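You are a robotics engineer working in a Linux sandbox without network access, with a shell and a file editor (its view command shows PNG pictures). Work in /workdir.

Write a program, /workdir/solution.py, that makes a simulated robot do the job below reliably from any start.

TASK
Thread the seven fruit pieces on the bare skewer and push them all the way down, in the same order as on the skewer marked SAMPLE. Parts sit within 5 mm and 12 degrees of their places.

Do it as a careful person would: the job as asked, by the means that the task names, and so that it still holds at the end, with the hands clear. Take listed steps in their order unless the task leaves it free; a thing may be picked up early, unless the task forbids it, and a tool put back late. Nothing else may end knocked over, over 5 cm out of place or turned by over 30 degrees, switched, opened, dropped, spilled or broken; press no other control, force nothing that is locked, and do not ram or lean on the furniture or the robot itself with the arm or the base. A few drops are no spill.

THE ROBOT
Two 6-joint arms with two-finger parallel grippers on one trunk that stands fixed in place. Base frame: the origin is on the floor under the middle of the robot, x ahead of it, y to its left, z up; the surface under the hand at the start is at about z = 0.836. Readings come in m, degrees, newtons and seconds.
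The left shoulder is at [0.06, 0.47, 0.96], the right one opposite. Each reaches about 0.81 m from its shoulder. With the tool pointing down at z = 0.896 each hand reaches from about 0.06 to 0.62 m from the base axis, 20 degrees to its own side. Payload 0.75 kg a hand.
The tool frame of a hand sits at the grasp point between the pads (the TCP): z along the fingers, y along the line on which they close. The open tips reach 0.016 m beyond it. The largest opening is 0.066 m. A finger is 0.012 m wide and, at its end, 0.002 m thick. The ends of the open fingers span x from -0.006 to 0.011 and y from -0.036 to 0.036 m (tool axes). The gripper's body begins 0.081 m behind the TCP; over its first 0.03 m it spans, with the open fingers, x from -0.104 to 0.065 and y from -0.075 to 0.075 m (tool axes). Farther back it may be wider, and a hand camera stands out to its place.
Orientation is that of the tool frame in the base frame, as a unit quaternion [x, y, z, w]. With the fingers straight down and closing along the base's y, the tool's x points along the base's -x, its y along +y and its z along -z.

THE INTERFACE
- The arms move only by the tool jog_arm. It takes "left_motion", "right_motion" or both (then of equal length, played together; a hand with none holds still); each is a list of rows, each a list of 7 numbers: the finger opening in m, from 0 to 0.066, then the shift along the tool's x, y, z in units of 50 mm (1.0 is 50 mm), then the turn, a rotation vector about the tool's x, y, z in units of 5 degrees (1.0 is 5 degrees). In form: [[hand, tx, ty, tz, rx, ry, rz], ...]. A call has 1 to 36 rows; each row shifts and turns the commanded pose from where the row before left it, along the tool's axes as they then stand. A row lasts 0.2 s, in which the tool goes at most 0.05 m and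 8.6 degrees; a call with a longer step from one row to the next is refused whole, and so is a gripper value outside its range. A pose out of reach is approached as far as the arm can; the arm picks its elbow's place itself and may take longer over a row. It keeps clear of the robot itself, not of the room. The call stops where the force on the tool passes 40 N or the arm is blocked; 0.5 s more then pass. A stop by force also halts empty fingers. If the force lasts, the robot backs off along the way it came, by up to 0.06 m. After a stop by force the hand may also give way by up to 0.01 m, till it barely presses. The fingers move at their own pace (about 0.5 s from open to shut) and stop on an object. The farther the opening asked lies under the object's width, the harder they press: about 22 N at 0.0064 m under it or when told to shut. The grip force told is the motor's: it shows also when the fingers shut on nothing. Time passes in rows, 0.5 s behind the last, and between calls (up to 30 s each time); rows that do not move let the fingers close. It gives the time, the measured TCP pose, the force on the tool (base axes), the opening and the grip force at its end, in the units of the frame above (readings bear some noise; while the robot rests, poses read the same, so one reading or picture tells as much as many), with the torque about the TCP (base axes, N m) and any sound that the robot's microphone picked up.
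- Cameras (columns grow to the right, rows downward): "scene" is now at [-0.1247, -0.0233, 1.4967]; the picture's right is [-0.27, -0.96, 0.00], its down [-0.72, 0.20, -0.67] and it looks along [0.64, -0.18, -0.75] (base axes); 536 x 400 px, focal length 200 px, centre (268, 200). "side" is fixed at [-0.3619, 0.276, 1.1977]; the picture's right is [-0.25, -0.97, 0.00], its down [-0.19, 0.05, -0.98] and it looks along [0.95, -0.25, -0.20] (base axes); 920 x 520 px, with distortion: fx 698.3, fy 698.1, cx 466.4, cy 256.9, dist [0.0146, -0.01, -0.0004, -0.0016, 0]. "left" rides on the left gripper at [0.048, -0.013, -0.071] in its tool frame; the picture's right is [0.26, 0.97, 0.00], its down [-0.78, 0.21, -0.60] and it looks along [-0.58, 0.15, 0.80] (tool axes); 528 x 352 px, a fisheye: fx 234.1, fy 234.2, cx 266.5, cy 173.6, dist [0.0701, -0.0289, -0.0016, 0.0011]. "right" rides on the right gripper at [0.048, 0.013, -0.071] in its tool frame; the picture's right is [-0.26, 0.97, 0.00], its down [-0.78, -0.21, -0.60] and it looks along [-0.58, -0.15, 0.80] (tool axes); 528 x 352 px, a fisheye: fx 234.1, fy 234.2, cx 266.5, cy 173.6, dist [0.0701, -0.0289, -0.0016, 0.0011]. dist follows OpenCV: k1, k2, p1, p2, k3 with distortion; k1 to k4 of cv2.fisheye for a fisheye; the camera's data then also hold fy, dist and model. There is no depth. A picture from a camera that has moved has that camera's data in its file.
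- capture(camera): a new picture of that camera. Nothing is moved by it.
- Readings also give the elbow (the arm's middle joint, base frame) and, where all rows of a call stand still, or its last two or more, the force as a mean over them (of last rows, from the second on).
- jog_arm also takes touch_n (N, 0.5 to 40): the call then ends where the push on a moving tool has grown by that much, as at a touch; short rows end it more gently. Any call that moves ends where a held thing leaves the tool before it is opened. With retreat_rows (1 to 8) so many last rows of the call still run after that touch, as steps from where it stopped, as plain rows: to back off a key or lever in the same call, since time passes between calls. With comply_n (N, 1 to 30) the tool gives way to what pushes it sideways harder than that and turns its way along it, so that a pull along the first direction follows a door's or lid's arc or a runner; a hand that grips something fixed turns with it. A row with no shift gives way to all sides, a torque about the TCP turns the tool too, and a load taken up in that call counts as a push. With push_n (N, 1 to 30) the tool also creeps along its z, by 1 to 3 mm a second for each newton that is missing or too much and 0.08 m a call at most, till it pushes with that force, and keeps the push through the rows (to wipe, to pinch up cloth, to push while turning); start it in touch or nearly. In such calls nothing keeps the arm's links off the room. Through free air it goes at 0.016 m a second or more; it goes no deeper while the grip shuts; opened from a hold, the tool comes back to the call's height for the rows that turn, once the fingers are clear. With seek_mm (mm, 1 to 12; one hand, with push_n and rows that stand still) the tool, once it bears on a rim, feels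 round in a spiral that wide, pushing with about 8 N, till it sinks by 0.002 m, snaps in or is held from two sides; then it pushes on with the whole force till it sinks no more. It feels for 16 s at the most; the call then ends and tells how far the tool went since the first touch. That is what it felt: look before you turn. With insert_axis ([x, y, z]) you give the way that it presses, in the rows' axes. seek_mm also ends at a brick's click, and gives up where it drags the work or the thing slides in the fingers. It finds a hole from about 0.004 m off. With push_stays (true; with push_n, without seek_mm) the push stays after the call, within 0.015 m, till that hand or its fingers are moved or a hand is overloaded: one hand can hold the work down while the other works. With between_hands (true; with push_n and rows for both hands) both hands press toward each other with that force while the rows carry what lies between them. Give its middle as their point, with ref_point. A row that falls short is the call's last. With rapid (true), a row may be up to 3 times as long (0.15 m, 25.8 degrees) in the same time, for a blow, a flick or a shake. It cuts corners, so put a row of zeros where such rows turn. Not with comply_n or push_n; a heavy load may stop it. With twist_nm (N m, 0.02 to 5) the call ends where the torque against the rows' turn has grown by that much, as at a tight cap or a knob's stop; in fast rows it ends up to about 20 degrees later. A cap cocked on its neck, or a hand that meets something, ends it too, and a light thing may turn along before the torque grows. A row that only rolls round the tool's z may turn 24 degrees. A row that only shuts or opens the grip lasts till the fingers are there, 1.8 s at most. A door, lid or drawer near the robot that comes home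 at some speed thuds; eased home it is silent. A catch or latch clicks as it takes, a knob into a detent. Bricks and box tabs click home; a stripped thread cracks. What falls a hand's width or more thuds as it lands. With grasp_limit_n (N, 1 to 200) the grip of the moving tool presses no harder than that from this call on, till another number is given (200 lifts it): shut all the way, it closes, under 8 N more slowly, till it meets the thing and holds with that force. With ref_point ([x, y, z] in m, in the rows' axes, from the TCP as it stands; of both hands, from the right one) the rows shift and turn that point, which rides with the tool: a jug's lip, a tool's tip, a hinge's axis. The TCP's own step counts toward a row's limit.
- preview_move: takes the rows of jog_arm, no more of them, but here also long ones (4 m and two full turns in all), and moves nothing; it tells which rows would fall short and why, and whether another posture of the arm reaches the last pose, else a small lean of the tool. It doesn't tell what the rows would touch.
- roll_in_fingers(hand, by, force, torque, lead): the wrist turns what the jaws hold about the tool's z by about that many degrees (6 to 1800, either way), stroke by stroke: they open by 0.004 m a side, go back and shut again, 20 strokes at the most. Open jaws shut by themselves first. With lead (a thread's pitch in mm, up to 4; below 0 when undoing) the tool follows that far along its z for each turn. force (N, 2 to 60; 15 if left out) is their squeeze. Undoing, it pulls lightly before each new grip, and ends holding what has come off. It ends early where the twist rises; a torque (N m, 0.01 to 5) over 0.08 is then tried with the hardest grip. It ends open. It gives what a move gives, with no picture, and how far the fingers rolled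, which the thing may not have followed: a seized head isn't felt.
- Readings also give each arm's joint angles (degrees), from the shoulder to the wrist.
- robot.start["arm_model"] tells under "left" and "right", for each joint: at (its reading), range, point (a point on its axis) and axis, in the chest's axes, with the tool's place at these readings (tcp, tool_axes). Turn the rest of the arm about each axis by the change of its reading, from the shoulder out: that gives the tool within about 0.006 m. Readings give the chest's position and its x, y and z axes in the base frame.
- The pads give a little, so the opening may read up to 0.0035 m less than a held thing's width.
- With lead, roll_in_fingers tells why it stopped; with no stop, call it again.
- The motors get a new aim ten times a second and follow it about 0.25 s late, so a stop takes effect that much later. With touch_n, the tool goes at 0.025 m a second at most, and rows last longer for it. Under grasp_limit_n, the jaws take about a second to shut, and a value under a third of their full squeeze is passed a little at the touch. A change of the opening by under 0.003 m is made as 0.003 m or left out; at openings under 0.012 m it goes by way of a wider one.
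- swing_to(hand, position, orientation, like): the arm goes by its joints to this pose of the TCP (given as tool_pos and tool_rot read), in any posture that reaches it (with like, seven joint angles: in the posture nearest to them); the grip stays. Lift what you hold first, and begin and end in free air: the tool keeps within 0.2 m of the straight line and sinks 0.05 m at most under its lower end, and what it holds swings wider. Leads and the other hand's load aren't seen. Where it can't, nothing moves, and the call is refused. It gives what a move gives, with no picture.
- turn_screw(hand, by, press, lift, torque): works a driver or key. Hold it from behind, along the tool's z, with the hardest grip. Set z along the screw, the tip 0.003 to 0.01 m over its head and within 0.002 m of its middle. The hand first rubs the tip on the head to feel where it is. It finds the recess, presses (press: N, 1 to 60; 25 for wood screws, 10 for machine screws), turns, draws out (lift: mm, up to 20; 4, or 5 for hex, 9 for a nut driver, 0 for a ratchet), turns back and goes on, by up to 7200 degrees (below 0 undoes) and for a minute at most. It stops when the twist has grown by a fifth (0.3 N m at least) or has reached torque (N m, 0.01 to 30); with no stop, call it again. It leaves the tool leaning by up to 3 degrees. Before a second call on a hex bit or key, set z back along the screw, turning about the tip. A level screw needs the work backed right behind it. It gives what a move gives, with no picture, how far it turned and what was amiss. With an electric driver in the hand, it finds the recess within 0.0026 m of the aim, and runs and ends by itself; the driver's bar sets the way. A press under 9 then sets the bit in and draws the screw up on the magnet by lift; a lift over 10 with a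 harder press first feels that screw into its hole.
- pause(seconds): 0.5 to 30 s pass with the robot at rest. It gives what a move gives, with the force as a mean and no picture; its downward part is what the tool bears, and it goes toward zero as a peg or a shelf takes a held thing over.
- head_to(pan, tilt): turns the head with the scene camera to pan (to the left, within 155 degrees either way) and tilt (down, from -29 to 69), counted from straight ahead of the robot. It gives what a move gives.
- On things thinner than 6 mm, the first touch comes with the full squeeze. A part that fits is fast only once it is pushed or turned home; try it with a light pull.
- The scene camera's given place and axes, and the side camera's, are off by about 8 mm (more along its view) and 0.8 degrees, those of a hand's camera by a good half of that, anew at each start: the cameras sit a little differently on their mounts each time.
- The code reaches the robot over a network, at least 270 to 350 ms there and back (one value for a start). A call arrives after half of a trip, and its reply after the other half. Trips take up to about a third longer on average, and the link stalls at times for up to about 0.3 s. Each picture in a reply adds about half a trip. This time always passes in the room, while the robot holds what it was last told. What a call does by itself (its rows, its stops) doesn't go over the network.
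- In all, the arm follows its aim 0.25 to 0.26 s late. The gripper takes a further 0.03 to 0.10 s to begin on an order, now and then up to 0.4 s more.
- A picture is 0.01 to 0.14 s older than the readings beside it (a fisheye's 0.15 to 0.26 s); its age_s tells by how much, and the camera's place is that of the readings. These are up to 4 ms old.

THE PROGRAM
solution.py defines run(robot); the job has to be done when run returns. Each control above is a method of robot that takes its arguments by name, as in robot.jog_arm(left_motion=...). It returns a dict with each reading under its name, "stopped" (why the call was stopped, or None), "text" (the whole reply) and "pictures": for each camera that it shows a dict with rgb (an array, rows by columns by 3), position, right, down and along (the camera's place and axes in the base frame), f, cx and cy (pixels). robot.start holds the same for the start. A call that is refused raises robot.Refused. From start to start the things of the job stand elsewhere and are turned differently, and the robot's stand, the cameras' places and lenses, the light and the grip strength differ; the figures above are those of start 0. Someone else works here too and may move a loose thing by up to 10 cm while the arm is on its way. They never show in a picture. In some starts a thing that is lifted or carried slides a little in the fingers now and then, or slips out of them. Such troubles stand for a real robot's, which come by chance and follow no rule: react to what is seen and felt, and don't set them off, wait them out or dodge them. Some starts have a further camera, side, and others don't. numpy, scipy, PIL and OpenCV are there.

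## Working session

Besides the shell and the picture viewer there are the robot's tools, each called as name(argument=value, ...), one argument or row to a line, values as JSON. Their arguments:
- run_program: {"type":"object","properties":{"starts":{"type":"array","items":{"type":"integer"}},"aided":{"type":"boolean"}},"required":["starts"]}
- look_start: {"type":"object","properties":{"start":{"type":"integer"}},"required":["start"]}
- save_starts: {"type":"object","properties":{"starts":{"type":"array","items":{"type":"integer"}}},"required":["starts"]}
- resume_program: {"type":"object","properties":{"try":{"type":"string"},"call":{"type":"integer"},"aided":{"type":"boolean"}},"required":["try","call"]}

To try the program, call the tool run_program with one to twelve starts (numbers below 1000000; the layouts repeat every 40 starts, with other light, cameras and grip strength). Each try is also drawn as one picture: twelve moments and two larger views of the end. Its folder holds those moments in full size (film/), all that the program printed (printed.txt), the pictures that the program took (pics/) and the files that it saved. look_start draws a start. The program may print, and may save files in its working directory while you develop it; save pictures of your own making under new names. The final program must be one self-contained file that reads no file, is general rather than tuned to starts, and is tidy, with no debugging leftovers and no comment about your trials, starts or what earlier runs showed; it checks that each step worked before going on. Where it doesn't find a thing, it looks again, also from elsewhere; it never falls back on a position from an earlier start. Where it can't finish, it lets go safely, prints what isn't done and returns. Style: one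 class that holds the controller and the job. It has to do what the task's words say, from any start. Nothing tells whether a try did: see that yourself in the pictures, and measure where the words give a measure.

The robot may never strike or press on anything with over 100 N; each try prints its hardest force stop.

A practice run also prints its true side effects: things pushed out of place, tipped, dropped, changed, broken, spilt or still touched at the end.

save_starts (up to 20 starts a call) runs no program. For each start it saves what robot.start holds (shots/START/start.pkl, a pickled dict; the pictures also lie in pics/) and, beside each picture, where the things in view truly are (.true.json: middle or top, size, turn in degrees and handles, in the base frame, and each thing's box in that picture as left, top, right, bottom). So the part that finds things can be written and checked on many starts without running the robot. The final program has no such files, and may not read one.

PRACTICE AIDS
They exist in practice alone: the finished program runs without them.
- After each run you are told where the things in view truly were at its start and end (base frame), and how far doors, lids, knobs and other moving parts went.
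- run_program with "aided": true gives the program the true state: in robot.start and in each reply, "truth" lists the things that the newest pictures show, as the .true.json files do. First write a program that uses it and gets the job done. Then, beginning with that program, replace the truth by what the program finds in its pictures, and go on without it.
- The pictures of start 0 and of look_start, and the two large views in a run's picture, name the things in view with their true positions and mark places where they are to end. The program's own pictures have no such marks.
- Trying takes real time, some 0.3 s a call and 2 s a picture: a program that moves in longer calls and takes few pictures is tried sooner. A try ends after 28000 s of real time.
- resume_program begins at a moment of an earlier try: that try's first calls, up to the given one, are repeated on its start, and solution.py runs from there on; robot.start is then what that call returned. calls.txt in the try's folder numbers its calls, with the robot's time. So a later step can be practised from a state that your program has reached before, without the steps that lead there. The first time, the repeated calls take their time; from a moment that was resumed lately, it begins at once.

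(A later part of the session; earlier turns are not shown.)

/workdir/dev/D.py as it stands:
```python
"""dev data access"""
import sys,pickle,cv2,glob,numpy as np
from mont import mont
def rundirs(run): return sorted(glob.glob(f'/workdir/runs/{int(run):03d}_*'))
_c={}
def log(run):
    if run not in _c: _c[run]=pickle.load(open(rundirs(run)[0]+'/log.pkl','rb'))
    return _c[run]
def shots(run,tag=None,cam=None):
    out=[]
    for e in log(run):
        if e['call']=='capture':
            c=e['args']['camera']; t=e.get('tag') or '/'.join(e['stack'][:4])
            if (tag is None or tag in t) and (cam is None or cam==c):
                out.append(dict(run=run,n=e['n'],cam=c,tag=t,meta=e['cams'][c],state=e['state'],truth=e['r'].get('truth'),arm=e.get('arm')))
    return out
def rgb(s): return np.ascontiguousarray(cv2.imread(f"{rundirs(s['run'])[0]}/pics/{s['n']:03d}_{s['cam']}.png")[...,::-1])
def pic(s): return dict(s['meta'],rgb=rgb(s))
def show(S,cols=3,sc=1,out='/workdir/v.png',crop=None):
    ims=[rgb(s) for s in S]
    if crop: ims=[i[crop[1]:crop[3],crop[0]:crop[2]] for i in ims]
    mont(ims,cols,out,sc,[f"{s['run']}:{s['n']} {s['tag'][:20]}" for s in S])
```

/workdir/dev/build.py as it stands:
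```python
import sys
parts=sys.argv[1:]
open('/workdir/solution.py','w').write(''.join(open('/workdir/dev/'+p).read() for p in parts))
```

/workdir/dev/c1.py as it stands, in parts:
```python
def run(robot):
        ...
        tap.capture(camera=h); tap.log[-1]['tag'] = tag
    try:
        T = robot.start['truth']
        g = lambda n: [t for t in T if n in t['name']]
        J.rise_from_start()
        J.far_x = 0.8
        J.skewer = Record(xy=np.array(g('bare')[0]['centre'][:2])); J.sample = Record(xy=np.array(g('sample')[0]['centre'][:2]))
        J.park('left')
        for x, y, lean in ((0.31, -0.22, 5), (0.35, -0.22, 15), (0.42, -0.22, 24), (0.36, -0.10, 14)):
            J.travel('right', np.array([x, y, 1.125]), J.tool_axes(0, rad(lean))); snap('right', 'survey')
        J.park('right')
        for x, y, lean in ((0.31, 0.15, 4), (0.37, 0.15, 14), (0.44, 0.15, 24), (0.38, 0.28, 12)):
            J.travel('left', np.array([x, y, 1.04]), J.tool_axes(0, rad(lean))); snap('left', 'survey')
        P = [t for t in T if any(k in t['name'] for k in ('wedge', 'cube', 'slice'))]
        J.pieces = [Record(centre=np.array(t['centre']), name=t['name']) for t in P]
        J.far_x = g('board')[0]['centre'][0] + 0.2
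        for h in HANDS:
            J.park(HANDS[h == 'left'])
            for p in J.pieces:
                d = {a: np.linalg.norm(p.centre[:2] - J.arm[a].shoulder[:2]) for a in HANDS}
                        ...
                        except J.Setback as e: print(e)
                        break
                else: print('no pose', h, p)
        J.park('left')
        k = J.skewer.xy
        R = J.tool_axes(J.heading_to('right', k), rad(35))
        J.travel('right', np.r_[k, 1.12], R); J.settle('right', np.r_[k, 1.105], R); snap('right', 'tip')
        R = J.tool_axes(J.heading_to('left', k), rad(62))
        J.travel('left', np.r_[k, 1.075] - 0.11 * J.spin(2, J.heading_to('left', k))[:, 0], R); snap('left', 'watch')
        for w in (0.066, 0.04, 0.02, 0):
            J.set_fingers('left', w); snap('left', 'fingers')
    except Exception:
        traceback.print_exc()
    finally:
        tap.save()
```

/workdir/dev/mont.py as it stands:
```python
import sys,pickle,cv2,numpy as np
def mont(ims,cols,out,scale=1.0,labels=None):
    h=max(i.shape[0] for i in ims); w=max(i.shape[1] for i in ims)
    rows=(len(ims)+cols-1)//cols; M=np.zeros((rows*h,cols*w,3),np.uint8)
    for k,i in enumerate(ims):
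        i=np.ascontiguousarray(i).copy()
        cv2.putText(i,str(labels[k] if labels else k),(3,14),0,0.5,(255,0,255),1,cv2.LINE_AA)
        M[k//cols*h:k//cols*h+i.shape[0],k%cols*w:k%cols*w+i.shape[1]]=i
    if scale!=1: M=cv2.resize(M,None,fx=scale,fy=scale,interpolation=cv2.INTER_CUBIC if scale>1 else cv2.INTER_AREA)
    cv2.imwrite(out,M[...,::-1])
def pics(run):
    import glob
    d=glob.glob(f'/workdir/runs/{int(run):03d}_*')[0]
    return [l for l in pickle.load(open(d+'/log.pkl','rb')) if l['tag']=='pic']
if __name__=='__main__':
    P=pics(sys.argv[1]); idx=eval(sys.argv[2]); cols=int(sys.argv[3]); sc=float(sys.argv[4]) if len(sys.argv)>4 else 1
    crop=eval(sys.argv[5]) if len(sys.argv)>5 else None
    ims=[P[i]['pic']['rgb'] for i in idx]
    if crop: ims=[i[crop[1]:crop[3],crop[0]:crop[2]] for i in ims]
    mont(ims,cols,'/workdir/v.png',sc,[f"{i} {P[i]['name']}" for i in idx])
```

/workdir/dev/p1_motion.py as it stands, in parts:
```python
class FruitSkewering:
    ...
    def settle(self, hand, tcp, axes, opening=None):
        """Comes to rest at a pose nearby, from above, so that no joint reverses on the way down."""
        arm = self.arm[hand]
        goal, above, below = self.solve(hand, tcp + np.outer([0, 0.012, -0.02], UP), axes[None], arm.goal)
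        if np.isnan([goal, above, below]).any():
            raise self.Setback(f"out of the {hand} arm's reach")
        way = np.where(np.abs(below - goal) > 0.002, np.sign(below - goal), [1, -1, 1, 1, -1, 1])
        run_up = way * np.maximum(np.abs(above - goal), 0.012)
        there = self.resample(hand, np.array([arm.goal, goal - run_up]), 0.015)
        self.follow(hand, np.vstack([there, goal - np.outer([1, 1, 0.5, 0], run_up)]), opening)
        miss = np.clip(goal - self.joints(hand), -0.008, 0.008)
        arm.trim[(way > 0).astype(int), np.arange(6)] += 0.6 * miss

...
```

View /workdir/v.png

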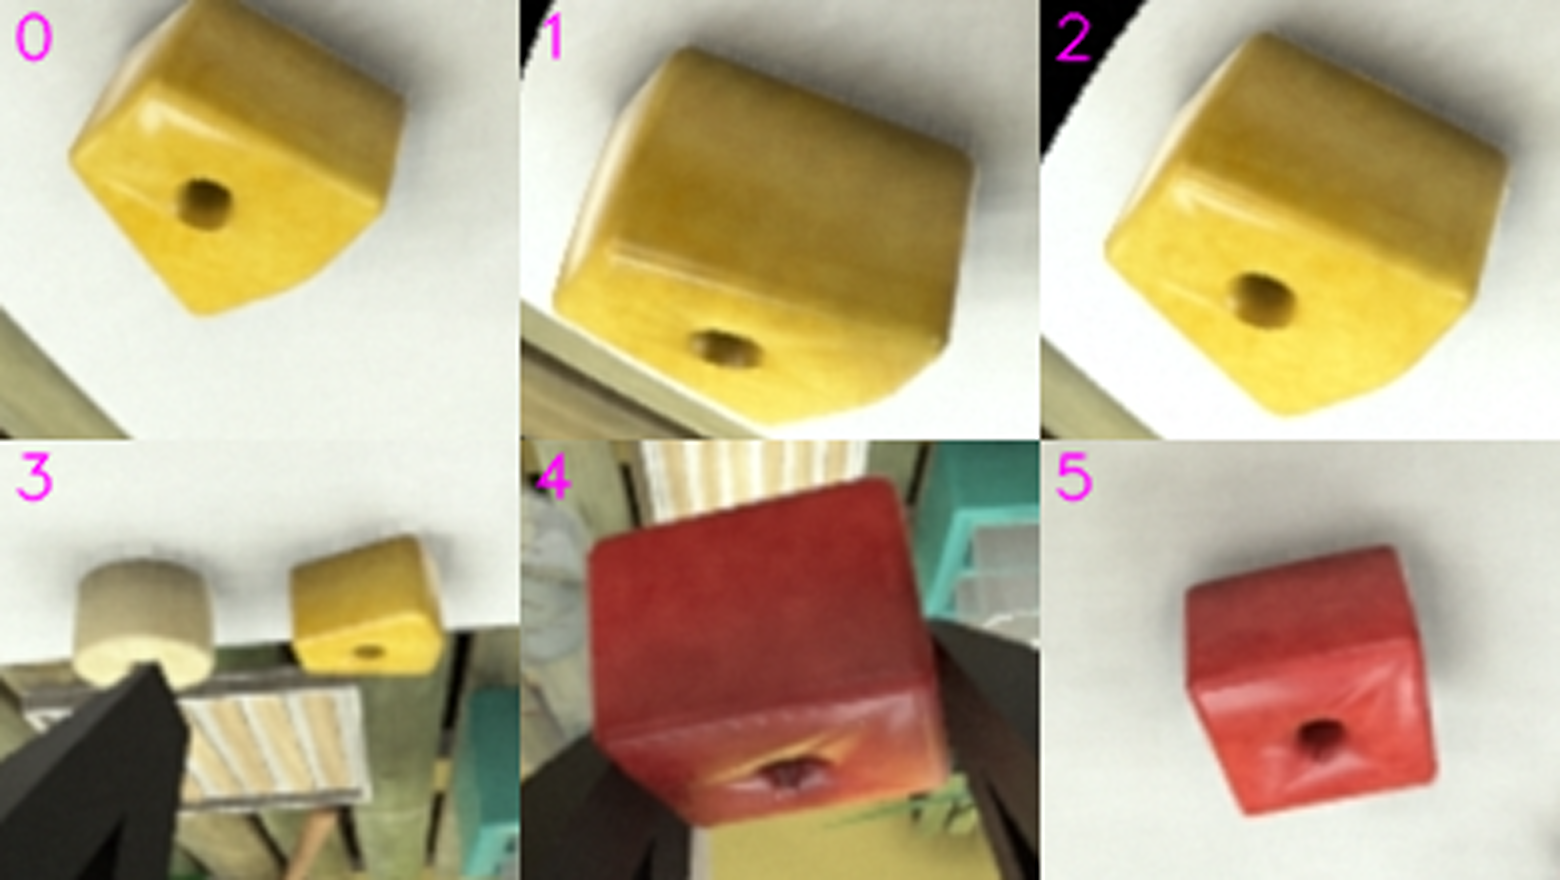

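View /workdir/v1.png

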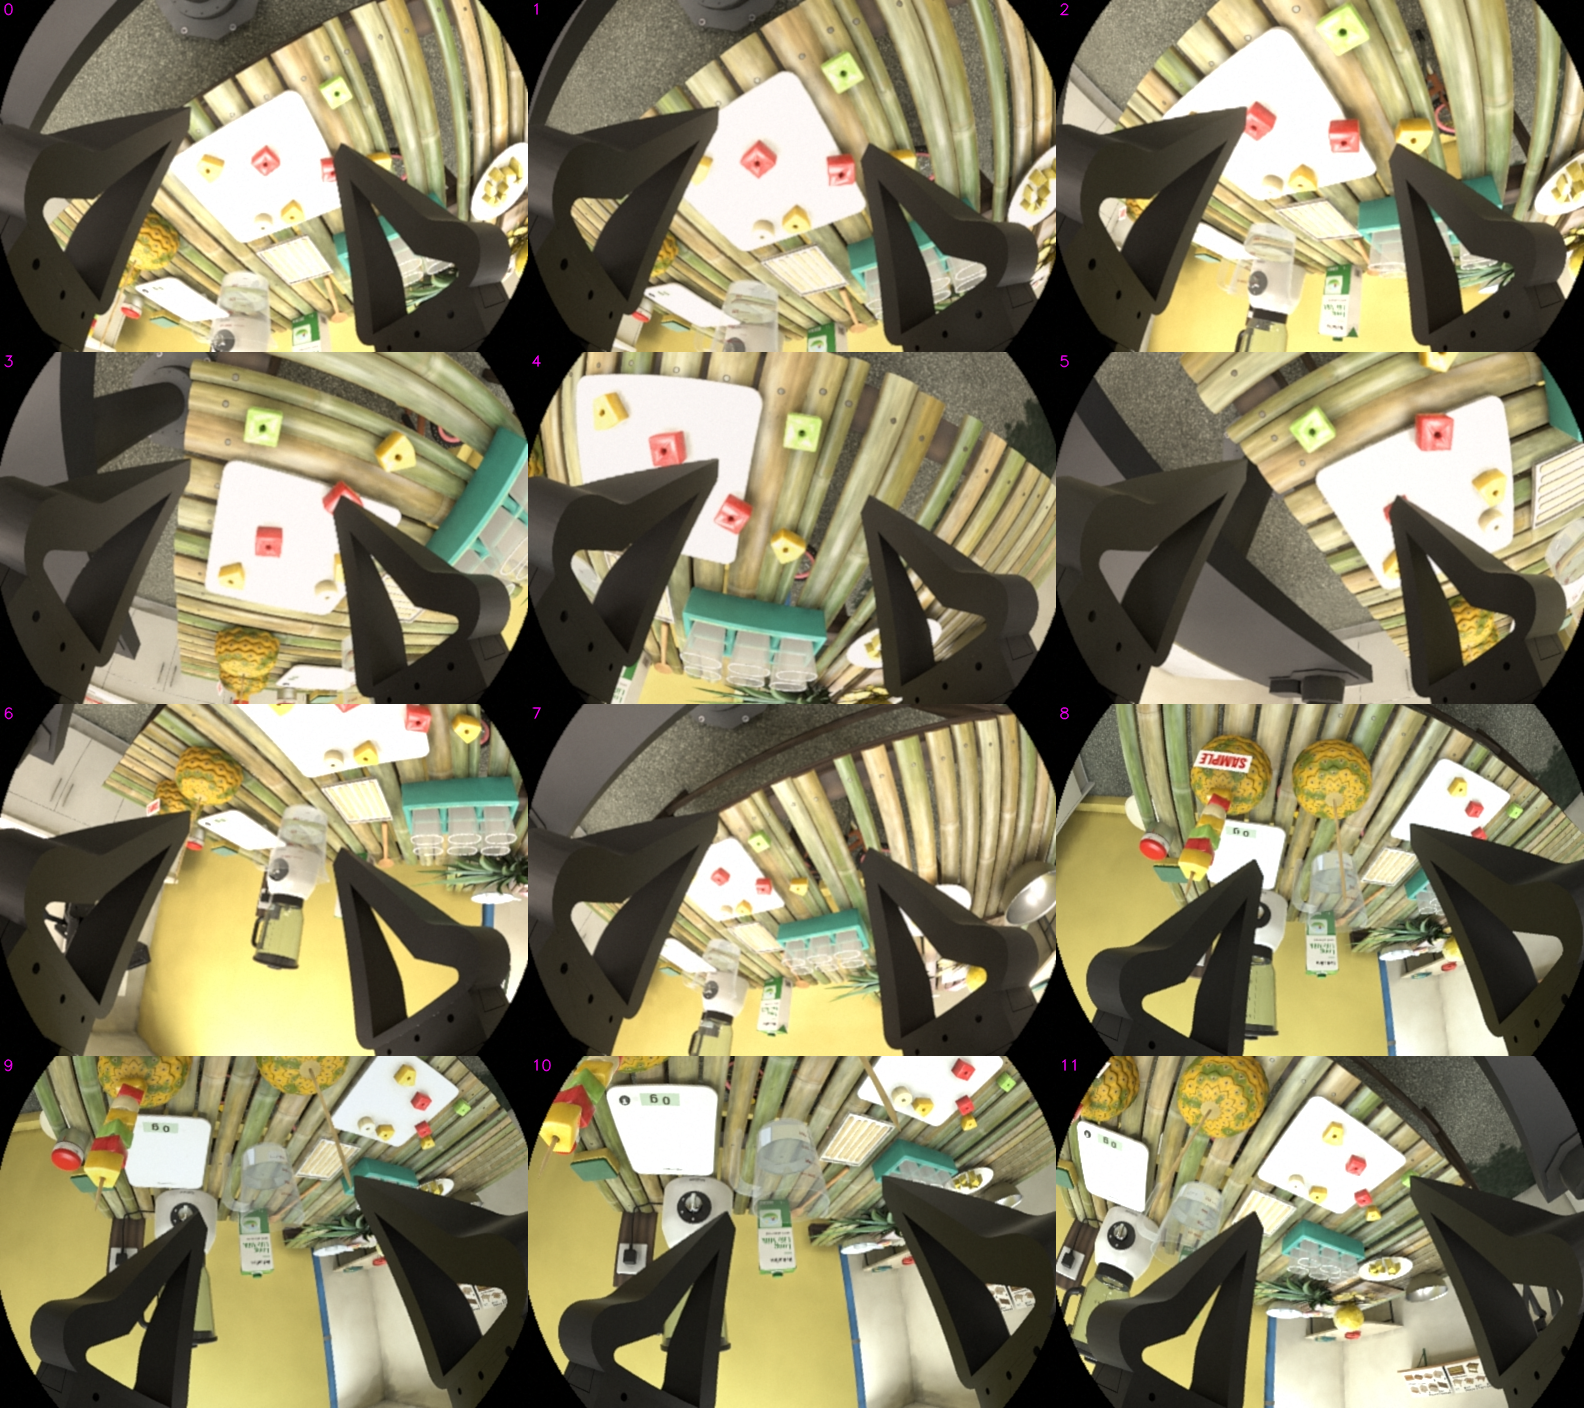

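```bash
cd /workdir/dev; python3 - <<'E'
s=open('D.py').read()
s=s.replace("""    out=[]
    for e in log(run):
        if e['call']=='capture':
""","""    out=[]; files=sorted((f for f in glob.glob(rundirs(run)[0]+'/pics/*.png') if '/000_' not in f),key=lambda f:int(f.split('/')[-1].split('_')[0]))
    caps=[e for e in log(run) if e['call']=='capture']; files=files[len(files)-len(caps):]
    for e,f in zip(caps,files):
        if True:
""").replace("dict(run=run,n=e['n'],","dict(run=run,file=f,n=e['n'],")
s=s.replace("""cv2.imread(f"{rundirs(s['run'])[0]}/pics/{s['n']:03d}_{s['cam']}.png")""","cv2.imread(s['file'])")
open('D.py','w').write(s)
E
ls ../runs/015*/pics/*.png | wc -l
python3 -c "
from D import *
S=shots(15); print(len(S)); show(S[:8]+S[22:23],3,0.9); show(S[8:22:2]+S[23:25],3,0.9,out='/workdir/v1.png')
for e in log(15):
    if e['call']=='jog_arm' and 'settle' in e['stack']:
        h='left' if 'left_motion' in e['args'] else 'right'
        q=np.array(e['r'][h+'_joint angles'])[[0,1,3,4,5,6]]*({'left':np.array([-1,1,1,-1,1,-1]),'right':1}[h])
        print(h,(np.degrees(e['arm'][h]['goal'])-q).round(2),e['arm'][h]['way'])
"
```

```text
32
28
left [-0.33 -0.05  0.04 -0.    0.11 -0.3 ] [ 1.  1.  1.  1. -1.  1.]
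left [ 0.07  0.06  0.02  0.4  -0.08 -0.4 ] [ 1.  1.  1.  1. -1.  1.]
left [ 0.16  0.1  -0.1  -0.2  -0.09  0.3 ] [ 1.  1.  1.  1. -1.  1.]
left [-0.14  0.05 -0.04  0.5  -0.11 -0.7 ] [ 1.  1.  1.  1. -1.  1.]
left [ 0.05 -0.08 -0.12 -0.3   0.2   0.3 ] [ 1.  1.  1.  1. -1.  1.]
left [ 0.05 -0.07  0.26 -0.1  -0.29 -0.  ] [ 1.  1.  1.  1. -1.  1.]
left [-0.05  0.13 -0.18 -0.1   0.05 -0.3 ] [ 1.  1.  1.  1. -1.  1.]
left [-0.25  0.13  0.05  1.6   0.03 -1.7 ] [ 1.  1.  1.  1. -1.  1.]
right [-0.08  0.01  0.09  0.    0.2   0.1 ] [ 1.  1.  1.  1. -1.  1.]
right [-0.08 -0.11  0.08  0.1  -0.06 -0.  ] [ 1.  1.  1.  1. -1.  1.]
right [ 0.05  0.01 -0.09 -0.29  0.04  0.25] [ 1.  1.  1. -1. -1.  1.]
right [-0.05  0.18 -0.27  0.23  0.21 -0.09] [ 1.  1.  1. -1. -1.  1.]
right [ 0.11 -0.14  0.04  0.22  0.07 -0.53] [ 1.  1.  1. -1. -1.  1.]
right [ 0.01  0.03  0.16 -0.34 -0.37  0.33] [ 1.  1.  1. -1. -1.  1.]
right [-0.19 -0.53  0.36  0.   -0.42 -0.  ] [ 1. -1.  1.  1. -1.  1.]
```

View /workdir/v.png

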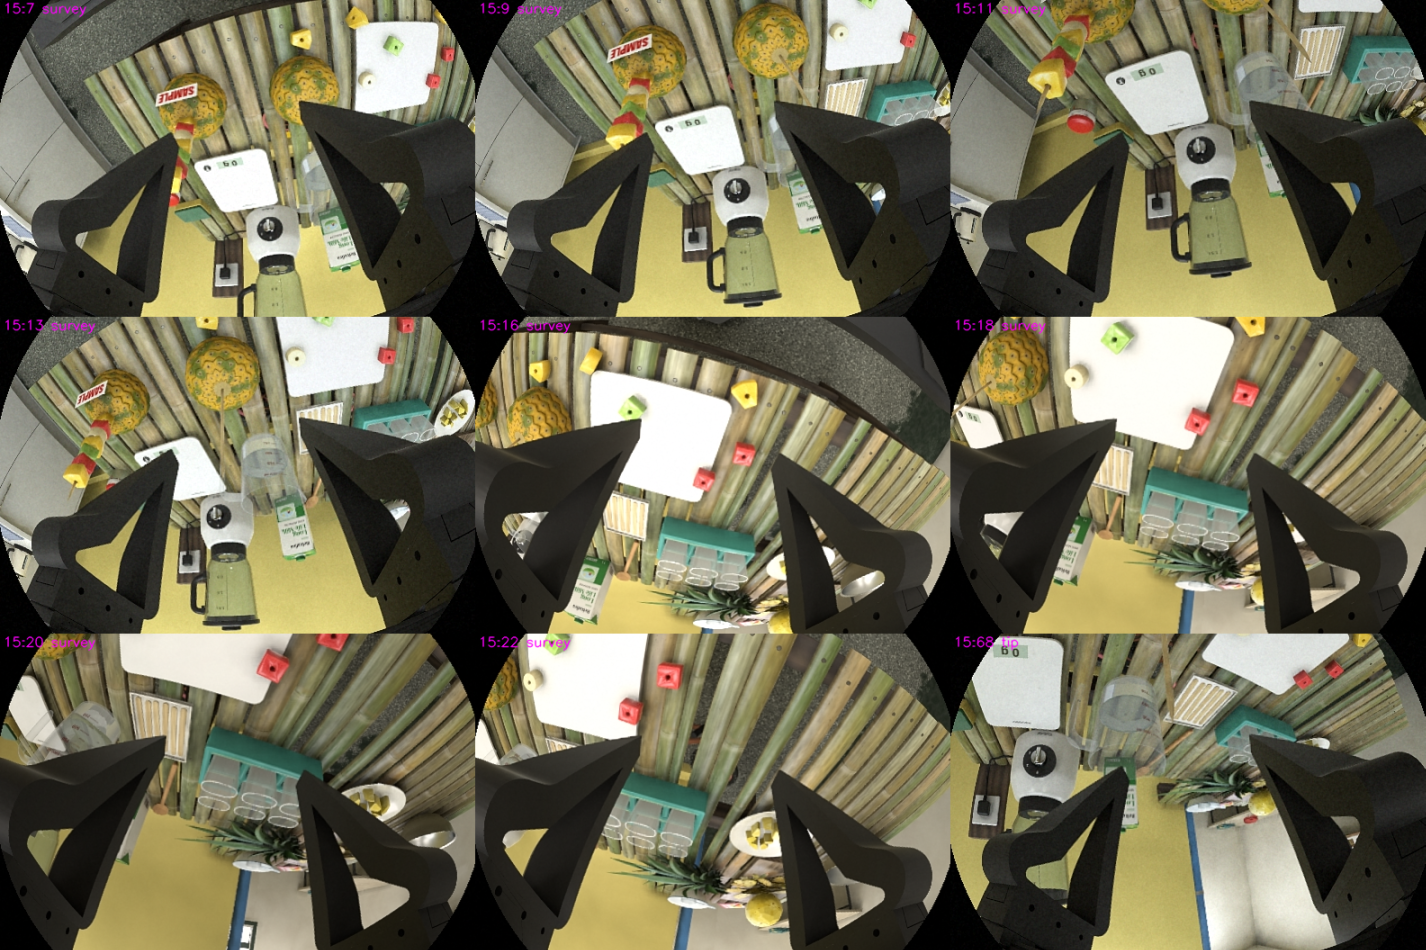

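View /workdir/v1.png

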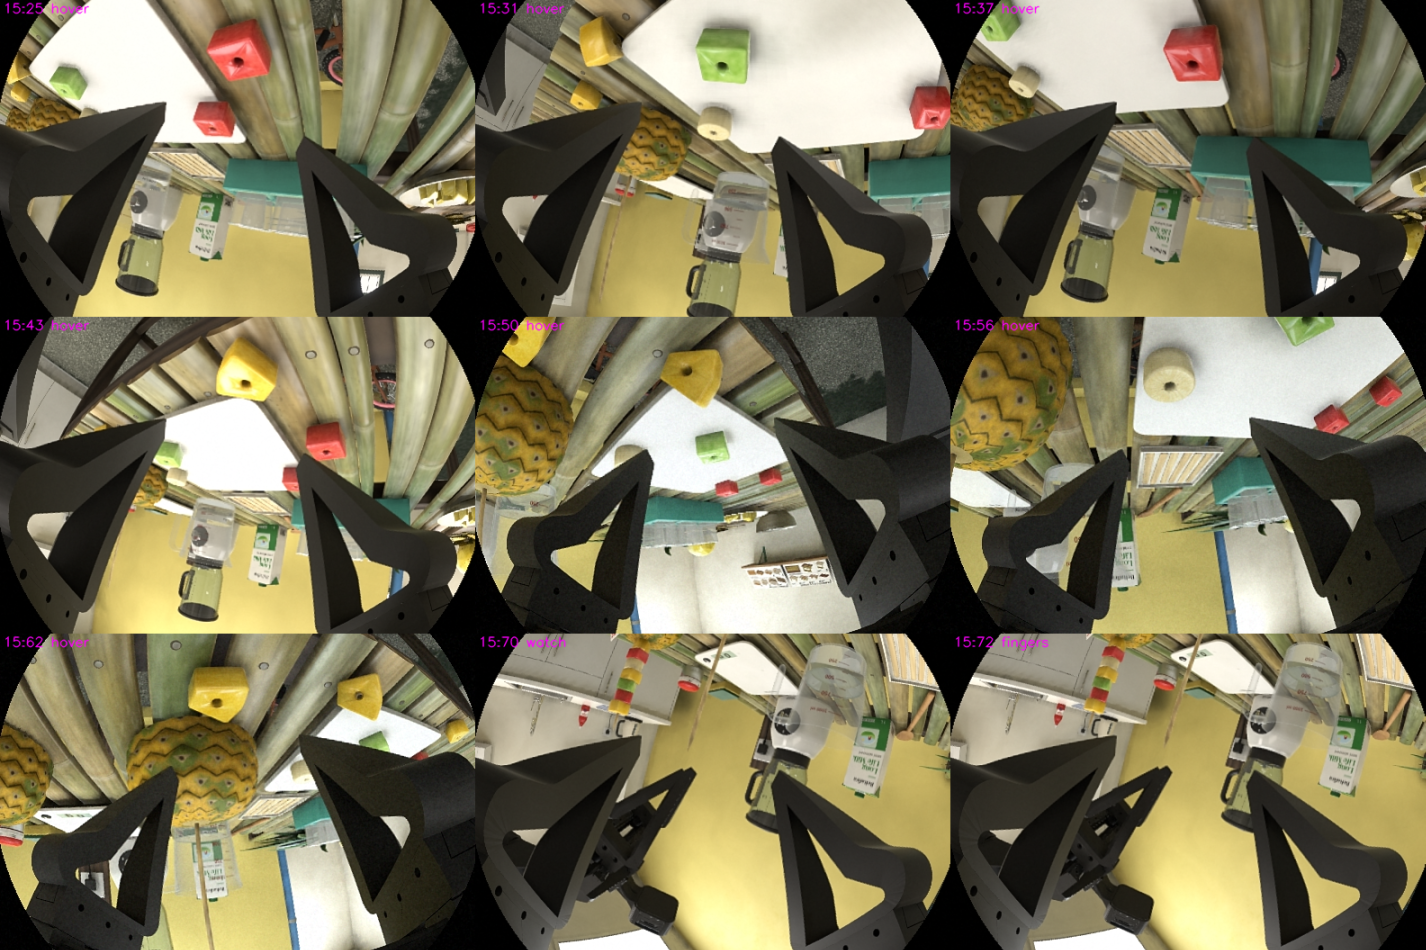

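```bash
cd /workdir/dev; sed -i 's/(0.42, -0.22, 24), (0.36, -0.10, 14)/(0.30, -0.08, 8), (0.38, -0.10, 16)/; s/(0.44, 0.15, 24), (0.38, 0.28, 12)/(0.33, 0.10, 9), (0.33, 0.28, 9)/' c1.py
python3 - <<'E'
s=open('p1_motion.py').read()
s=s.replace("arm.trim[(way > 0).astype(int), np.arange(6)] += 0.6 * miss","arm.trim[(way > 0).astype(int), np.arange(6)] += miss * [0.4, 0.4, 0.4, 0, 0.4, 0]")
open('p1_motion.py','w').write(s)
s=open('c1.py').read()
s=s.replace("np.r_[k, 1.075] - 0.11 *","np.r_[k, 1.07] - 0.095 *")
open('c1.py','w').write(s)
E
python3 build.py p0_head.py p1_motion.py dev_tail.py c1.py
```

```text
(no output)
```

run_program(
  starts=[25,32,38,19,18,31,2,16],
  aided=true,
)

```text
start 25: the program ran to its end; ended at 132 s after 78 calls; force stops 0; side effects: none; picture: runs/016_start25/film.png
truly, at the start (base frame, m): pineapple half with the bare skewer middle [0.49, -0.08, 0.955], turned -90.0 degrees; pineapple wedge middle [0.592, 0.23, 0.85], turned -164.0 degrees; watermelon cube middle [0.484, 0.112, 0.858], turned -33.0 degrees; banana slice middle [0.424, 0.041, 0.858], turned -11.0 degrees; pineapple wedge middle [0.402, 0.206, 0.858], turned 170.0 degrees; honeydew cube middle [0.541, 0.052, 0.858], turned -145.0 degrees; watermelon cube middle [0.365, -0.013, 0.848], turned -18.0 degrees; pineapple wedge middle [0.587, 0.078, 0.851], turned 94.0 degrees; small white fruit board middle [0.48, 0.125, 0.844], turned -90.0 degrees; sample fruit skewer middle [0.48, -0.286, 0.955], turned -92.0 degrees; ice lolly mould middle [0.667, 0.205, 0.888], turned -90.0 degrees; ice lolly mould middle [0.667, 0.265, 0.888], turned -90.0 degrees; ice lolly mould middle [0.667, 0.325, 0.888], turned -90.0 degrees
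truly, at the end (base frame, m): pineapple half with the bare skewer middle [0.532, -0.046, 0.955], turned -87.0 degrees; pineapple wedge middle [0.592, 0.23, 0.85], turned -164.0 degrees; watermelon cube middle [0.484, 0.112, 0.858], turned -33.0 degrees; banana slice middle [0.424, 0.041, 0.858], turned -11.0 degrees; pineapple wedge middle [0.402, 0.206, 0.858], turned 170.0 degrees; honeydew cube middle [0.541, 0.052, 0.858], turned -145.0 degrees; watermelon cube middle [0.365, -0.013, 0.848], turned -18.0 degrees; pineapple wedge middle [0.587, 0.078, 0.851], turned 94.0 degrees; small white fruit board middle [0.48, 0.125, 0.844], turned -90.0 degrees; measuring jug middle [0.695, -0.065, 0.913], turned -110.0 degrees; sample fruit skewer middle [0.48, -0.286, 0.955], turned -92.0 degrees; lolly stick middle [0.674, 0.048, 0.844], turned -89.0 degrees; lolly stick middle [0.677, 0.063, 0.844], turned -91.0 degrees; lolly stick middle [0.674, 0.077, 0.844], turned -89.0 degrees; lolly stick middle [0.674, 0.092, 0.844], turned -91.0 degrees; small dish middle [0.675, 0.085, 0.845], turned -90.0 degrees
truly, parts that move: kitchen scale tare button slides from 0 (shut) to 2 (open) mm: -0 at the start, -0 to -0 on the way, -0 at the end

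start 32: the program ran to its end; ended at 3 s after 2 calls; force stops 0; side effects: none; picture: runs/016_start32/film.png
truly, at the start (base frame, m): pineapple half with the bare skewer middle [0.461, -0.081, 0.955], turned -88.0 degrees; pineapple wedge middle [0.542, 0.126, 0.847], turned 88.0 degrees; watermelon cube middle [0.386, 0.233, 0.855], turned -21.0 degrees; banana slice middle [0.42, 0.044, 0.858], turned -69.0 degrees; pineapple wedge middle [0.53, 0.019, 0.851], turned -175.0 degrees; honeydew cube middle [0.38, 0.125, 0.858], turned 9.0 degrees; watermelon cube middle [0.372, 0.281, 0.85], turned 18.0 degrees; pineapple wedge middle [0.535, 0.244, 0.85], turned -132.0 degrees; small white fruit board middle [0.43, 0.125, 0.844], turned -90.0 degrees; ice lolly mould middle [0.617, 0.205, 0.888], turned -90.0 degrees; ice lolly mould middle [0.617, 0.265, 0.888], turned -90.0 degrees; ice lolly mould middle [0.617, 0.325, 0.888], turned -90.0 degrees; sample fruit skewer middle [0.443, -0.282, 0.955], turned -91.0 degrees; lolly mould stand middle [0.64, 0.265, 0.863], turned -90.0 degrees; ice lolly mould middle [0.663, 0.205, 0.888], turned -90.0 degrees; ice lolly mould middle [0.663, 0.265, 0.888], turned -90.0 degrees
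truly, at the end (base frame, m): pineapple half with the bare skewer middle [0.461, -0.081, 0.955], turned -88.0 degrees; pineapple wedge middle [0.542, 0.126, 0.847], turned 88.0 degrees; watermelon cube middle [0.386, 0.233, 0.855], turned -21.0 degrees; banana slice middle [0.42, 0.044, 0.858], turned -69.0 degrees; pineapple wedge middle [0.53, 0.019, 0.851], turned -175.0 degrees; honeydew cube middle [0.38, 0.125, 0.858], turned 9.0 degrees; watermelon cube middle [0.372, 0.281, 0.85], turned 18.0 degrees; pineapple wedge middle [0.535, 0.244, 0.85], turned -132.0 degrees; small white fruit board middle [0.43, 0.125, 0.844], turned -90.0 degrees; sample fruit skewer middle [0.443, -0.282, 0.955], turned -91.0 degrees; ice lolly mould middle [0.617, 0.205, 0.888], turned -90.0 degrees; ice lolly mould middle [0.617, 0.265, 0.888], turned -90.0 degrees; ice lolly mould middle [0.617, 0.325, 0.888], turned -90.0 degrees; ice lolly mould middle [0.663, 0.205, 0.888], turned -90.0 degrees; ice lolly mould middle [0.663, 0.265, 0.888], turned -90.0 degrees; lolly mould stand middle [0.64, 0.265, 0.863], turned -90.0 degrees
Traceback (most recent call last):
  File "solution.py", line 384, in run
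    J.rise_from_start()
    ~~~~~~~~~~~~~~~~~^^
  File "solution.py", line 336, in rise_from_start
    self.glide(hand, max(0.01, 1.13 - self.pose(hand)[0][2]) * UP, step=0.02, opening=WIDE_OPEN)
    ~~~~~~~~~~^^^^^^^^^^^^^^^^^^^^^^^^^^^^^^^^^^^^^^^^^^^^^^^^^^^^^^^^^^^^^^^^^^^^^^^^^^^^^^^^^^
  File "solution.py", line 309, in glide
    self.follow(hand, path, opening, **options)
    ~~~~~~~~~~~^^^^^^^^^^^^^^^^^^^^^^^^^^^^^^^^
  File "solution.py", line 263, in follow
    raise self.Setback(f"out of the {hand} arm's reach")
<run_path>.FruitSkewering.Setback: out of the right arm's reach

start 38: the program ran to its end; ended at 138 s after 78 calls; force stops 0; side effects: none; picture: runs/016_start38/film.png
truly, at the start (base frame, m): pineapple half with the bare skewer middle [0.456, -0.168, 0.955], turned -90.0 degrees; pineapple wedge middle [0.375, 0.074, 0.858], turned 94.0 degrees; watermelon cube middle [0.366, -0.083, 0.853], turned -90.0 degrees; banana slice middle [0.339, -0.127, 0.847], turned -11.0 degrees; pineapple wedge middle [0.458, -0.03, 0.858], turned 55.0 degrees; honeydew cube middle [0.474, 0.12, 0.858], turned 144.0 degrees; watermelon cube middle [0.415, 0.135, 0.854], turned 92.0 degrees; pineapple wedge middle [0.543, 0.026, 0.847], turned 92.0 degrees; sample fruit skewer middle [0.398, -0.332, 0.955], turned -90.0 degrees; small white fruit board middle [0.43, 0.025, 0.844], turned -90.0 degrees; measuring jug middle [0.645, -0.165, 0.913], turned -110.0 degrees; ice lolly mould middle [0.617, 0.105, 0.888], turned -90.0 degrees; lolly stick middle [0.624, -0.052, 0.844], turned -89.0 degrees; ice lolly mould middle [0.617, 0.165, 0.888], turned -90.0 degrees; lolly stick middle [0.627, -0.037, 0.844], turned -91.0 degrees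; lolly stick middle [0.624, -0.022, 0.844], turned -89.0 degrees
truly, at the end (base frame, m): pineapple half with the bare skewer middle [0.456, -0.168, 0.955], turned -90.0 degrees; pineapple wedge middle [0.375, 0.074, 0.858], turned 94.0 degrees; watermelon cube middle [0.366, -0.083, 0.853], turned -90.0 degrees; banana slice middle [0.339, -0.127, 0.847], turned -11.0 degrees; pineapple wedge middle [0.458, -0.03, 0.858], turned 55.0 degrees; honeydew cube middle [0.474, 0.12, 0.858], turned 144.0 degrees; watermelon cube middle [0.415, 0.135, 0.854], turned 92.0 degrees; pineapple wedge middle [0.543, 0.026, 0.847], turned 92.0 degrees; small white fruit board middle [0.43, 0.025, 0.844], turned -90.0 degrees; measuring jug middle [0.645, -0.165, 0.913], turned -110.0 degrees; sample fruit skewer middle [0.398, -0.332, 0.955], turned -90.0 degrees; lolly stick middle [0.624, -0.052, 0.844], turned -89.0 degrees; lolly stick middle [0.627, -0.037, 0.844], turned -91.0 degrees; lolly stick middle [0.624, -0.022, 0.844], turned -89.0 degrees; lolly stick middle [0.623, -0.008, 0.844], turned -91.0 degrees; small dish middle [0.625, -0.015, 0.845], turned -90.0 degrees
truly, parts that move: kitchen scale tare button slides from 0 (shut) to 2 (open) mm: -0 at the start, -0 to -0 on the way, -0 at the end

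start 19: the program ran to its end; ended at 131 s after 78 calls; force stops 0; side effects: none; picture: runs/016_start19/film.png
truly, at the start (base frame, m): pineapple half with the bare skewer middle [0.44, -0.13, 0.955], turned -90.0 degrees; pineapple wedge middle [0.323, 0.166, 0.852], turned -126.0 degrees; watermelon cube middle [0.427, 0.216, 0.85], turned 1.0 degrees; banana slice middle [0.397, 0.153, 0.858], turned -170.0 degrees; pineapple wedge middle [0.359, 0.217, 0.85], turned 173.0 degrees; honeydew cube middle [0.323, 0.101, 0.854], turned -35.0 degrees; watermelon cube middle [0.546, 0.025, 0.852], turned 61.0 degrees; pineapple wedge middle [0.366, 0.03, 0.858], turned -20.0 degrees; sample fruit skewer middle [0.388, -0.281, 0.955], turned -88.0 degrees; small white fruit board middle [0.43, 0.075, 0.844], turned -90.0 degrees; ice lolly mould middle [0.617, 0.155, 0.888], turned -90.0 degrees; measuring jug middle [0.645, -0.115, 0.913], turned -110.0 degrees; ice lolly mould middle [0.617, 0.215, 0.888], turned -90.0 degrees; ice lolly mould middle [0.617, 0.275, 0.888], turned -90.0 degrees; lolly stick middle [0.624, -0.002, 0.844], turned -89.0 degrees; lolly stick middle [0.627, 0.013, 0.844], turned -91.0 degrees
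truly, at the end (base frame, m): pineapple half with the bare skewer middle [0.44, -0.13, 0.955], turned -90.0 degrees; pineapple wedge middle [0.323, 0.166, 0.852], turned -126.0 degrees; watermelon cube middle [0.427, 0.216, 0.85], turned 1.0 degrees; banana slice middle [0.397, 0.153, 0.858], turned -170.0 degrees; pineapple wedge middle [0.359, 0.217, 0.85], turned 173.0 degrees; honeydew cube middle [0.323, 0.101, 0.854], turned -35.0 degrees; watermelon cube middle [0.546, 0.025, 0.852], turned 61.0 degrees; pineapple wedge middle [0.366, 0.03, 0.858], turned -20.0 degrees; small white fruit board middle [0.43, 0.075, 0.844], turned -90.0 degrees; sample fruit skewer middle [0.388, -0.281, 0.955], turned -88.0 degrees; measuring jug middle [0.645, -0.115, 0.913], turned -110.0 degrees; lolly stick middle [0.624, -0.002, 0.844], turned -89.0 degrees; lolly stick middle [0.627, 0.013, 0.844], turned -91.0 degrees; lolly stick middle [0.624, 0.028, 0.844], turned -89.0 degrees; lolly stick middle [0.623, 0.042, 0.844], turned -91.0 degrees; small dish middle [0.625, 0.035, 0.845], turned -90.0 degrees
truly, parts that move: kitchen scale tare button slides from 0 (shut) to 2 (open) mm: -0 at the start, -0 to -0 on the way, -0 at the end; dial turns from 0 (shut) to 355 (open) degrees: 0 at the start, 0 to 0 on the way, 0 at the end

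start 18: the program ran to its end; ended at 107 s after 65 calls; force stops 0; side effects: none; picture: runs/016_start18/film.png
truly, at the start (base frame, m): pineapple half with the bare skewer middle [0.54, -0.03, 0.955], turned -90.0 degrees; pineapple wedge middle [0.502, 0.324, 0.85], turned -121.0 degrees; watermelon cube middle [0.436, 0.238, 0.857], turned 166.0 degrees; banana slice middle [0.57, 0.311, 0.85], turned -49.0 degrees; pineapple wedge middle [0.414, 0.107, 0.85], turned 103.0 degrees; honeydew cube middle [0.477, 0.081, 0.858], turned 130.0 degrees; watermelon cube middle [0.622, 0.295, 0.85], turned 171.0 degrees; pineapple wedge middle [0.578, 0.172, 0.858], turned -118.0 degrees; sample fruit skewer middle [0.539, -0.227, 0.955], turned -90.0 degrees; small white fruit board middle [0.53, 0.175, 0.844], turned -90.0 degrees
truly, at the end (base frame, m): pineapple half with the bare skewer middle [0.54, -0.03, 0.955], turned -90.0 degrees; pineapple wedge middle [0.502, 0.324, 0.85], turned -121.0 degrees; watermelon cube middle [0.436, 0.238, 0.857], turned 166.0 degrees; banana slice middle [0.57, 0.311, 0.85], turned -49.0 degrees; pineapple wedge middle [0.414, 0.107, 0.85], turned 103.0 degrees; honeydew cube middle [0.477, 0.081, 0.858], turned 130.0 degrees; watermelon cube middle [0.622, 0.295, 0.85], turned 171.0 degrees; pineapple wedge middle [0.578, 0.172, 0.858], turned -118.0 degrees; small white fruit board middle [0.53, 0.175, 0.844], turned -90.0 degrees; sample fruit skewer middle [0.539, -0.227, 0.955], turned -90.0 degrees
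Traceback (most recent call last):
  File "solution.py", line 412, in run
    J.travel('right', np.r_[k, 1.12], R); J.settle('right', np.r_[k, 1.105], R); snap('right', 'tip')
    ~~~~~~~~^^^^^^^^^^^^^^^^^^^^^^^^^^^^
  File "solution.py", line 297, in travel
    raise self.Setback(f"out of the {hand} arm's reach")
<run_path>.FruitSkewering.Setback: out of the right arm's reach

start 31: the program ran to its end; ended at 0 s after 0 calls; force stops 0; side effects: none; picture: runs/016_start31/film.png
truly, at the start (base frame, m): pineapple half with the bare skewer middle [0.355, -0.245, 0.955], turned -59.0 degrees; pineapple wedge middle [0.416, -0.1, 0.858], turned -176.0 degrees; watermelon cube middle [0.306, -0.062, 0.85], turned -104.0 degrees; banana slice middle [0.511, -0.088, 0.858], turned 155.0 degrees; pineapple wedge middle [0.451, 0.119, 0.85], turned 7.0 degrees; honeydew cube middle [0.466, -0.015, 0.858], turned 15.0 degrees; watermelon cube middle [0.358, 0.109, 0.85], turned 36.0 degrees; pineapple wedge middle [0.472, 0.048, 0.858], turned -20.0 degrees; small white fruit board middle [0.43, -0.025, 0.844], turned -90.0 degrees; sample fruit skewer middle [0.465, -0.432, 0.955], turned -93.0 degrees; measuring jug middle [0.645, -0.215, 0.913], turned -110.0 degrees; ice lolly mould middle [0.617, 0.055, 0.888], turned -90.0 degrees; kitchen scale tare button middle [0.574, -0.465, 0.859], slid to -0.0 (shut 0.0, open 0.002); ice lolly mould middle [0.617, 0.115, 0.888], turned -90.0 degrees; lolly stick middle [0.624, -0.102, 0.844], turned -89.0 degrees; ice lolly mould middle [0.617, 0.175, 0.888], turned -90.0 degrees
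truly, at the end (base frame, m): pineapple half with the bare skewer middle [0.355, -0.245, 0.955], turned -59.0 degrees; pineapple wedge middle [0.416, -0.1, 0.858], turned -176.0 degrees; watermelon cube middle [0.306, -0.062, 0.85], turned -104.0 degrees; banana slice middle [0.511, -0.088, 0.858], turned 155.0 degrees; pineapple wedge middle [0.451, 0.119, 0.85], turned 7.0 degrees; honeydew cube middle [0.466, -0.015, 0.858], turned 15.0 degrees; watermelon cube middle [0.358, 0.109, 0.85], turned 36.0 degrees; pineapple wedge middle [0.472, 0.048, 0.858], turned -20.0 degrees; small white fruit board middle [0.43, -0.025, 0.844], turned -90.0 degrees; sample fruit skewer middle [0.465, -0.432, 0.955], turned -93.0 degrees; measuring jug middle [0.645, -0.215, 0.913], turned -110.0 degrees; ice lolly mould middle [0.617, 0.055, 0.888], turned -90.0 degrees; kitchen scale tare button middle [0.574, -0.465, 0.859], slid to -0.0 (shut 0.0, open 0.002); ice lolly mould middle [0.617, 0.115, 0.888], turned -90.0 degrees; lolly stick middle [0.624, -0.102, 0.844], turned -89.0 degrees; ice lolly mould middle [0.617, 0.175, 0.888], turned -90.0 degrees
truly, parts that move: kitchen scale tare button slides from 0 (shut) to 2 (open) mm: -0 at the start, -0 to -0 on the way, -0 at the end
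Traceback (most recent call last):
  File "solution.py", line 384, in run
    J.rise_from_start()
    ~~~~~~~~~~~~~~~~~^^
  File "solution.py", line 336, in rise_from_start
    self.glide(hand, max(0.01, 1.13 - self.pose(hand)[0][2]) * UP, step=0.02, opening=WIDE_OPEN)
    ~~~~~~~~~~^^^^^^^^^^^^^^^^^^^^^^^^^^^^^^^^^^^^^^^^^^^^^^^^^^^^^^^^^^^^^^^^^^^^^^^^^^^^^^^^^^
  File "solution.py", line 309, in glide
    self.follow(hand, path, opening, **options)
    ~~~~~~~~~~~^^^^^^^^^^^^^^^^^^^^^^^^^^^^^^^^
  File "solution.py", line 263, in follow
    raise self.Setback(f"out of the {hand} arm's reach")
<run_path>.FruitSkewering.Setback: out of the left arm's reach

start 2: the program ran to its end; ended at 121 s after 72 calls; force stops 0; side effects: none; picture: runs/016_start2/film.png
truly, at the start (base frame, m): pineapple half with the bare skewer middle [0.44, -0.13, 0.955], turned -90.0 degrees; pineapple wedge middle [0.342, 0.058, 0.858], turned -16.0 degrees; watermelon cube middle [0.503, -0.037, 0.854], turned 39.0 degrees; banana slice middle [0.405, 0.064, 0.858], turned -89.0 degrees; pineapple wedge middle [0.456, 0.221, 0.85], turned -141.0 degrees; honeydew cube middle [0.362, 0.182, 0.855], turned 28.0 degrees; watermelon cube middle [0.553, 0.182, 0.85], turned -138.0 degrees; pineapple wedge middle [0.473, 0.069, 0.858], turned 46.0 degrees; small white fruit board middle [0.43, 0.075, 0.844], turned -90.0 degrees; sample fruit skewer middle [0.434, -0.374, 0.955], turned -90.0 degrees; measuring jug middle [0.645, -0.115, 0.913], turned -110.0 degrees; lolly stick middle [0.624, -0.002, 0.844], turned -89.0 degrees; lolly stick middle [0.627, 0.013, 0.844], turned -91.0 degrees; lolly stick middle [0.624, 0.027, 0.844], turned -89.0 degrees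; lolly stick middle [0.623, 0.042, 0.844], turned -91.0 degrees; small dish middle [0.625, 0.035, 0.845], turned -90.0 degrees
truly, at the end (base frame, m): pineapple half with the bare skewer middle [0.44, -0.13, 0.955], turned -90.0 degrees; pineapple wedge middle [0.342, 0.058, 0.858], turned -16.0 degrees; watermelon cube middle [0.503, -0.037, 0.854], turned 39.0 degrees; banana slice middle [0.405, 0.064, 0.858], turned -89.0 degrees; pineapple wedge middle [0.456, 0.221, 0.85], turned -141.0 degrees; honeydew cube middle [0.362, 0.182, 0.855], turned 28.0 degrees; watermelon cube middle [0.553, 0.182, 0.85], turned -138.0 degrees; pineapple wedge middle [0.473, 0.069, 0.858], turned 46.0 degrees; small white fruit board middle [0.43, 0.075, 0.844], turned -90.0 degrees; measuring jug middle [0.645, -0.115, 0.913], turned -110.0 degrees; sample fruit skewer middle [0.434, -0.374, 0.955], turned -90.0 degrees; lolly stick middle [0.624, -0.002, 0.844], turned -89.0 degrees; lolly stick middle [0.627, 0.013, 0.844], turned -91.0 degrees; lolly stick middle [0.624, 0.027, 0.844], turned -89.0 degrees; lolly stick middle [0.623, 0.042, 0.844], turned -91.0 degrees; small dish middle [0.625, 0.035, 0.845], turned -90.0 degrees
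truly, parts that move: kitchen scale tare button slides from 0 (shut) to 2 (open) mm: -0 at the start, -0 to -0 on the way, -0 at the end; dial turns from 0 (shut) to 355 (open) degrees: 0 at the start, 0 to 0 on the way, 0 at the end
no pose right namespace(centre=array([ 0.503, -0.037,  0.854]), name='watermelon cube')

start 16: the program ran to its end; ended at 0 s after 0 calls; force stops 0; side effects: none; picture: runs/016_start16/film.png
truly, at the start (base frame, m): pineapple half with the bare skewer middle [0.461, -0.247, 0.955], turned 2.0 degrees; pineapple wedge middle [0.323, -0.121, 0.852], turned 60.0 degrees; watermelon cube middle [0.427, -0.094, 0.858], turned 124.0 degrees; banana slice middle [0.343, -0.187, 0.85], turned 175.0 degrees; pineapple wedge middle [0.355, 0.098, 0.85], turned -109.0 degrees; honeydew cube middle [0.547, -0.03, 0.852], turned 62.0 degrees; watermelon cube middle [0.497, 0.112, 0.85], turned 49.0 degrees; pineapple wedge middle [0.546, 0.041, 0.85], turned 173.0 degrees; small white fruit board middle [0.43, -0.025, 0.844], turned -90.0 degrees; sample fruit skewer middle [0.454, -0.429, 0.955], turned -86.0 degrees; ice lolly mould middle [0.617, 0.055, 0.888], turned -90.0 degrees; measuring jug middle [0.645, -0.215, 0.913], turned -110.0 degrees; ice lolly mould middle [0.617, 0.115, 0.888], turned -90.0 degrees; ice lolly mould middle [0.617, 0.175, 0.888], turned -90.0 degrees; kitchen scale tare button middle [0.574, -0.465, 0.859], slid to -0.0 (shut 0.0, open 0.002); lolly stick middle [0.625, -0.028, 0.844], turned -90.0 degrees
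truly, at the end (base frame, m): pineapple half with the bare skewer middle [0.461, -0.247, 0.955], turned 2.0 degrees; pineapple wedge middle [0.323, -0.121, 0.852], turned 60.0 degrees; watermelon cube middle [0.427, -0.094, 0.858], turned 124.0 degrees; banana slice middle [0.343, -0.187, 0.85], turned 175.0 degrees; pineapple wedge middle [0.355, 0.098, 0.85], turned -109.0 degrees; honeydew cube middle [0.547, -0.03, 0.852], turned 62.0 degrees; watermelon cube middle [0.497, 0.112, 0.85], turned 49.0 degrees; pineapple wedge middle [0.546, 0.041, 0.85], turned 173.0 degrees; small white fruit board middle [0.43, -0.025, 0.844], turned -90.0 degrees; sample fruit skewer middle [0.454, -0.429, 0.955], turned -86.0 degrees; ice lolly mould middle [0.617, 0.055, 0.888], turned -90.0 degrees; measuring jug middle [0.645, -0.215, 0.913], turned -110.0 degrees; ice lolly mould middle [0.617, 0.115, 0.888], turned -90.0 degrees; ice lolly mould middle [0.617, 0.175, 0.888], turned -90.0 degrees; kitchen scale tare button middle [0.574, -0.465, 0.859], slid to -0.0 (shut 0.0, open 0.002); lolly stick middle [0.625, -0.028, 0.844], turned -90.0 degrees
truly, parts that move: kitchen scale tare button slides from 0 (shut) to 2 (open) mm: -0 at the start, -0 to -0 on the way, -0 at the end
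Traceback (most recent call last):
  File "solution.py", line 384, in run
    J.rise_from_start()
    ~~~~~~~~~~~~~~~~~^^
  File "solution.py", line 336, in rise_from_start
    self.glide(hand, max(0.01, 1.13 - self.pose(hand)[0][2]) * UP, step=0.02, opening=WIDE_OPEN)
    ~~~~~~~~~~^^^^^^^^^^^^^^^^^^^^^^^^^^^^^^^^^^^^^^^^^^^^^^^^^^^^^^^^^^^^^^^^^^^^^^^^^^^^^^^^^^
  File "solution.py", line 309, in glide
    self.follow(hand, path, opening, **options)
    ~~~~~~~~~~~^^^^^^^^^^^^^^^^^^^^^^^^^^^^^^^^
  File "solution.py", line 263, in follow
    raise self.Setback(f"out of the {hand} arm's reach")
<run_path>.FruitSkewering.Setback: out of the left arm's reach
```

```bash
ls /workdir/runs
```

```text
002_start1
004_start0
005_start0
006_start0
007_start0
008_start0
009_start0
010_start0
011_start0
012_start5
013_start5
014_start5
015_start5
016_start16
016_start18
016_start19
016_start2
016_start25
016_start31
016_start32
016_start38
```

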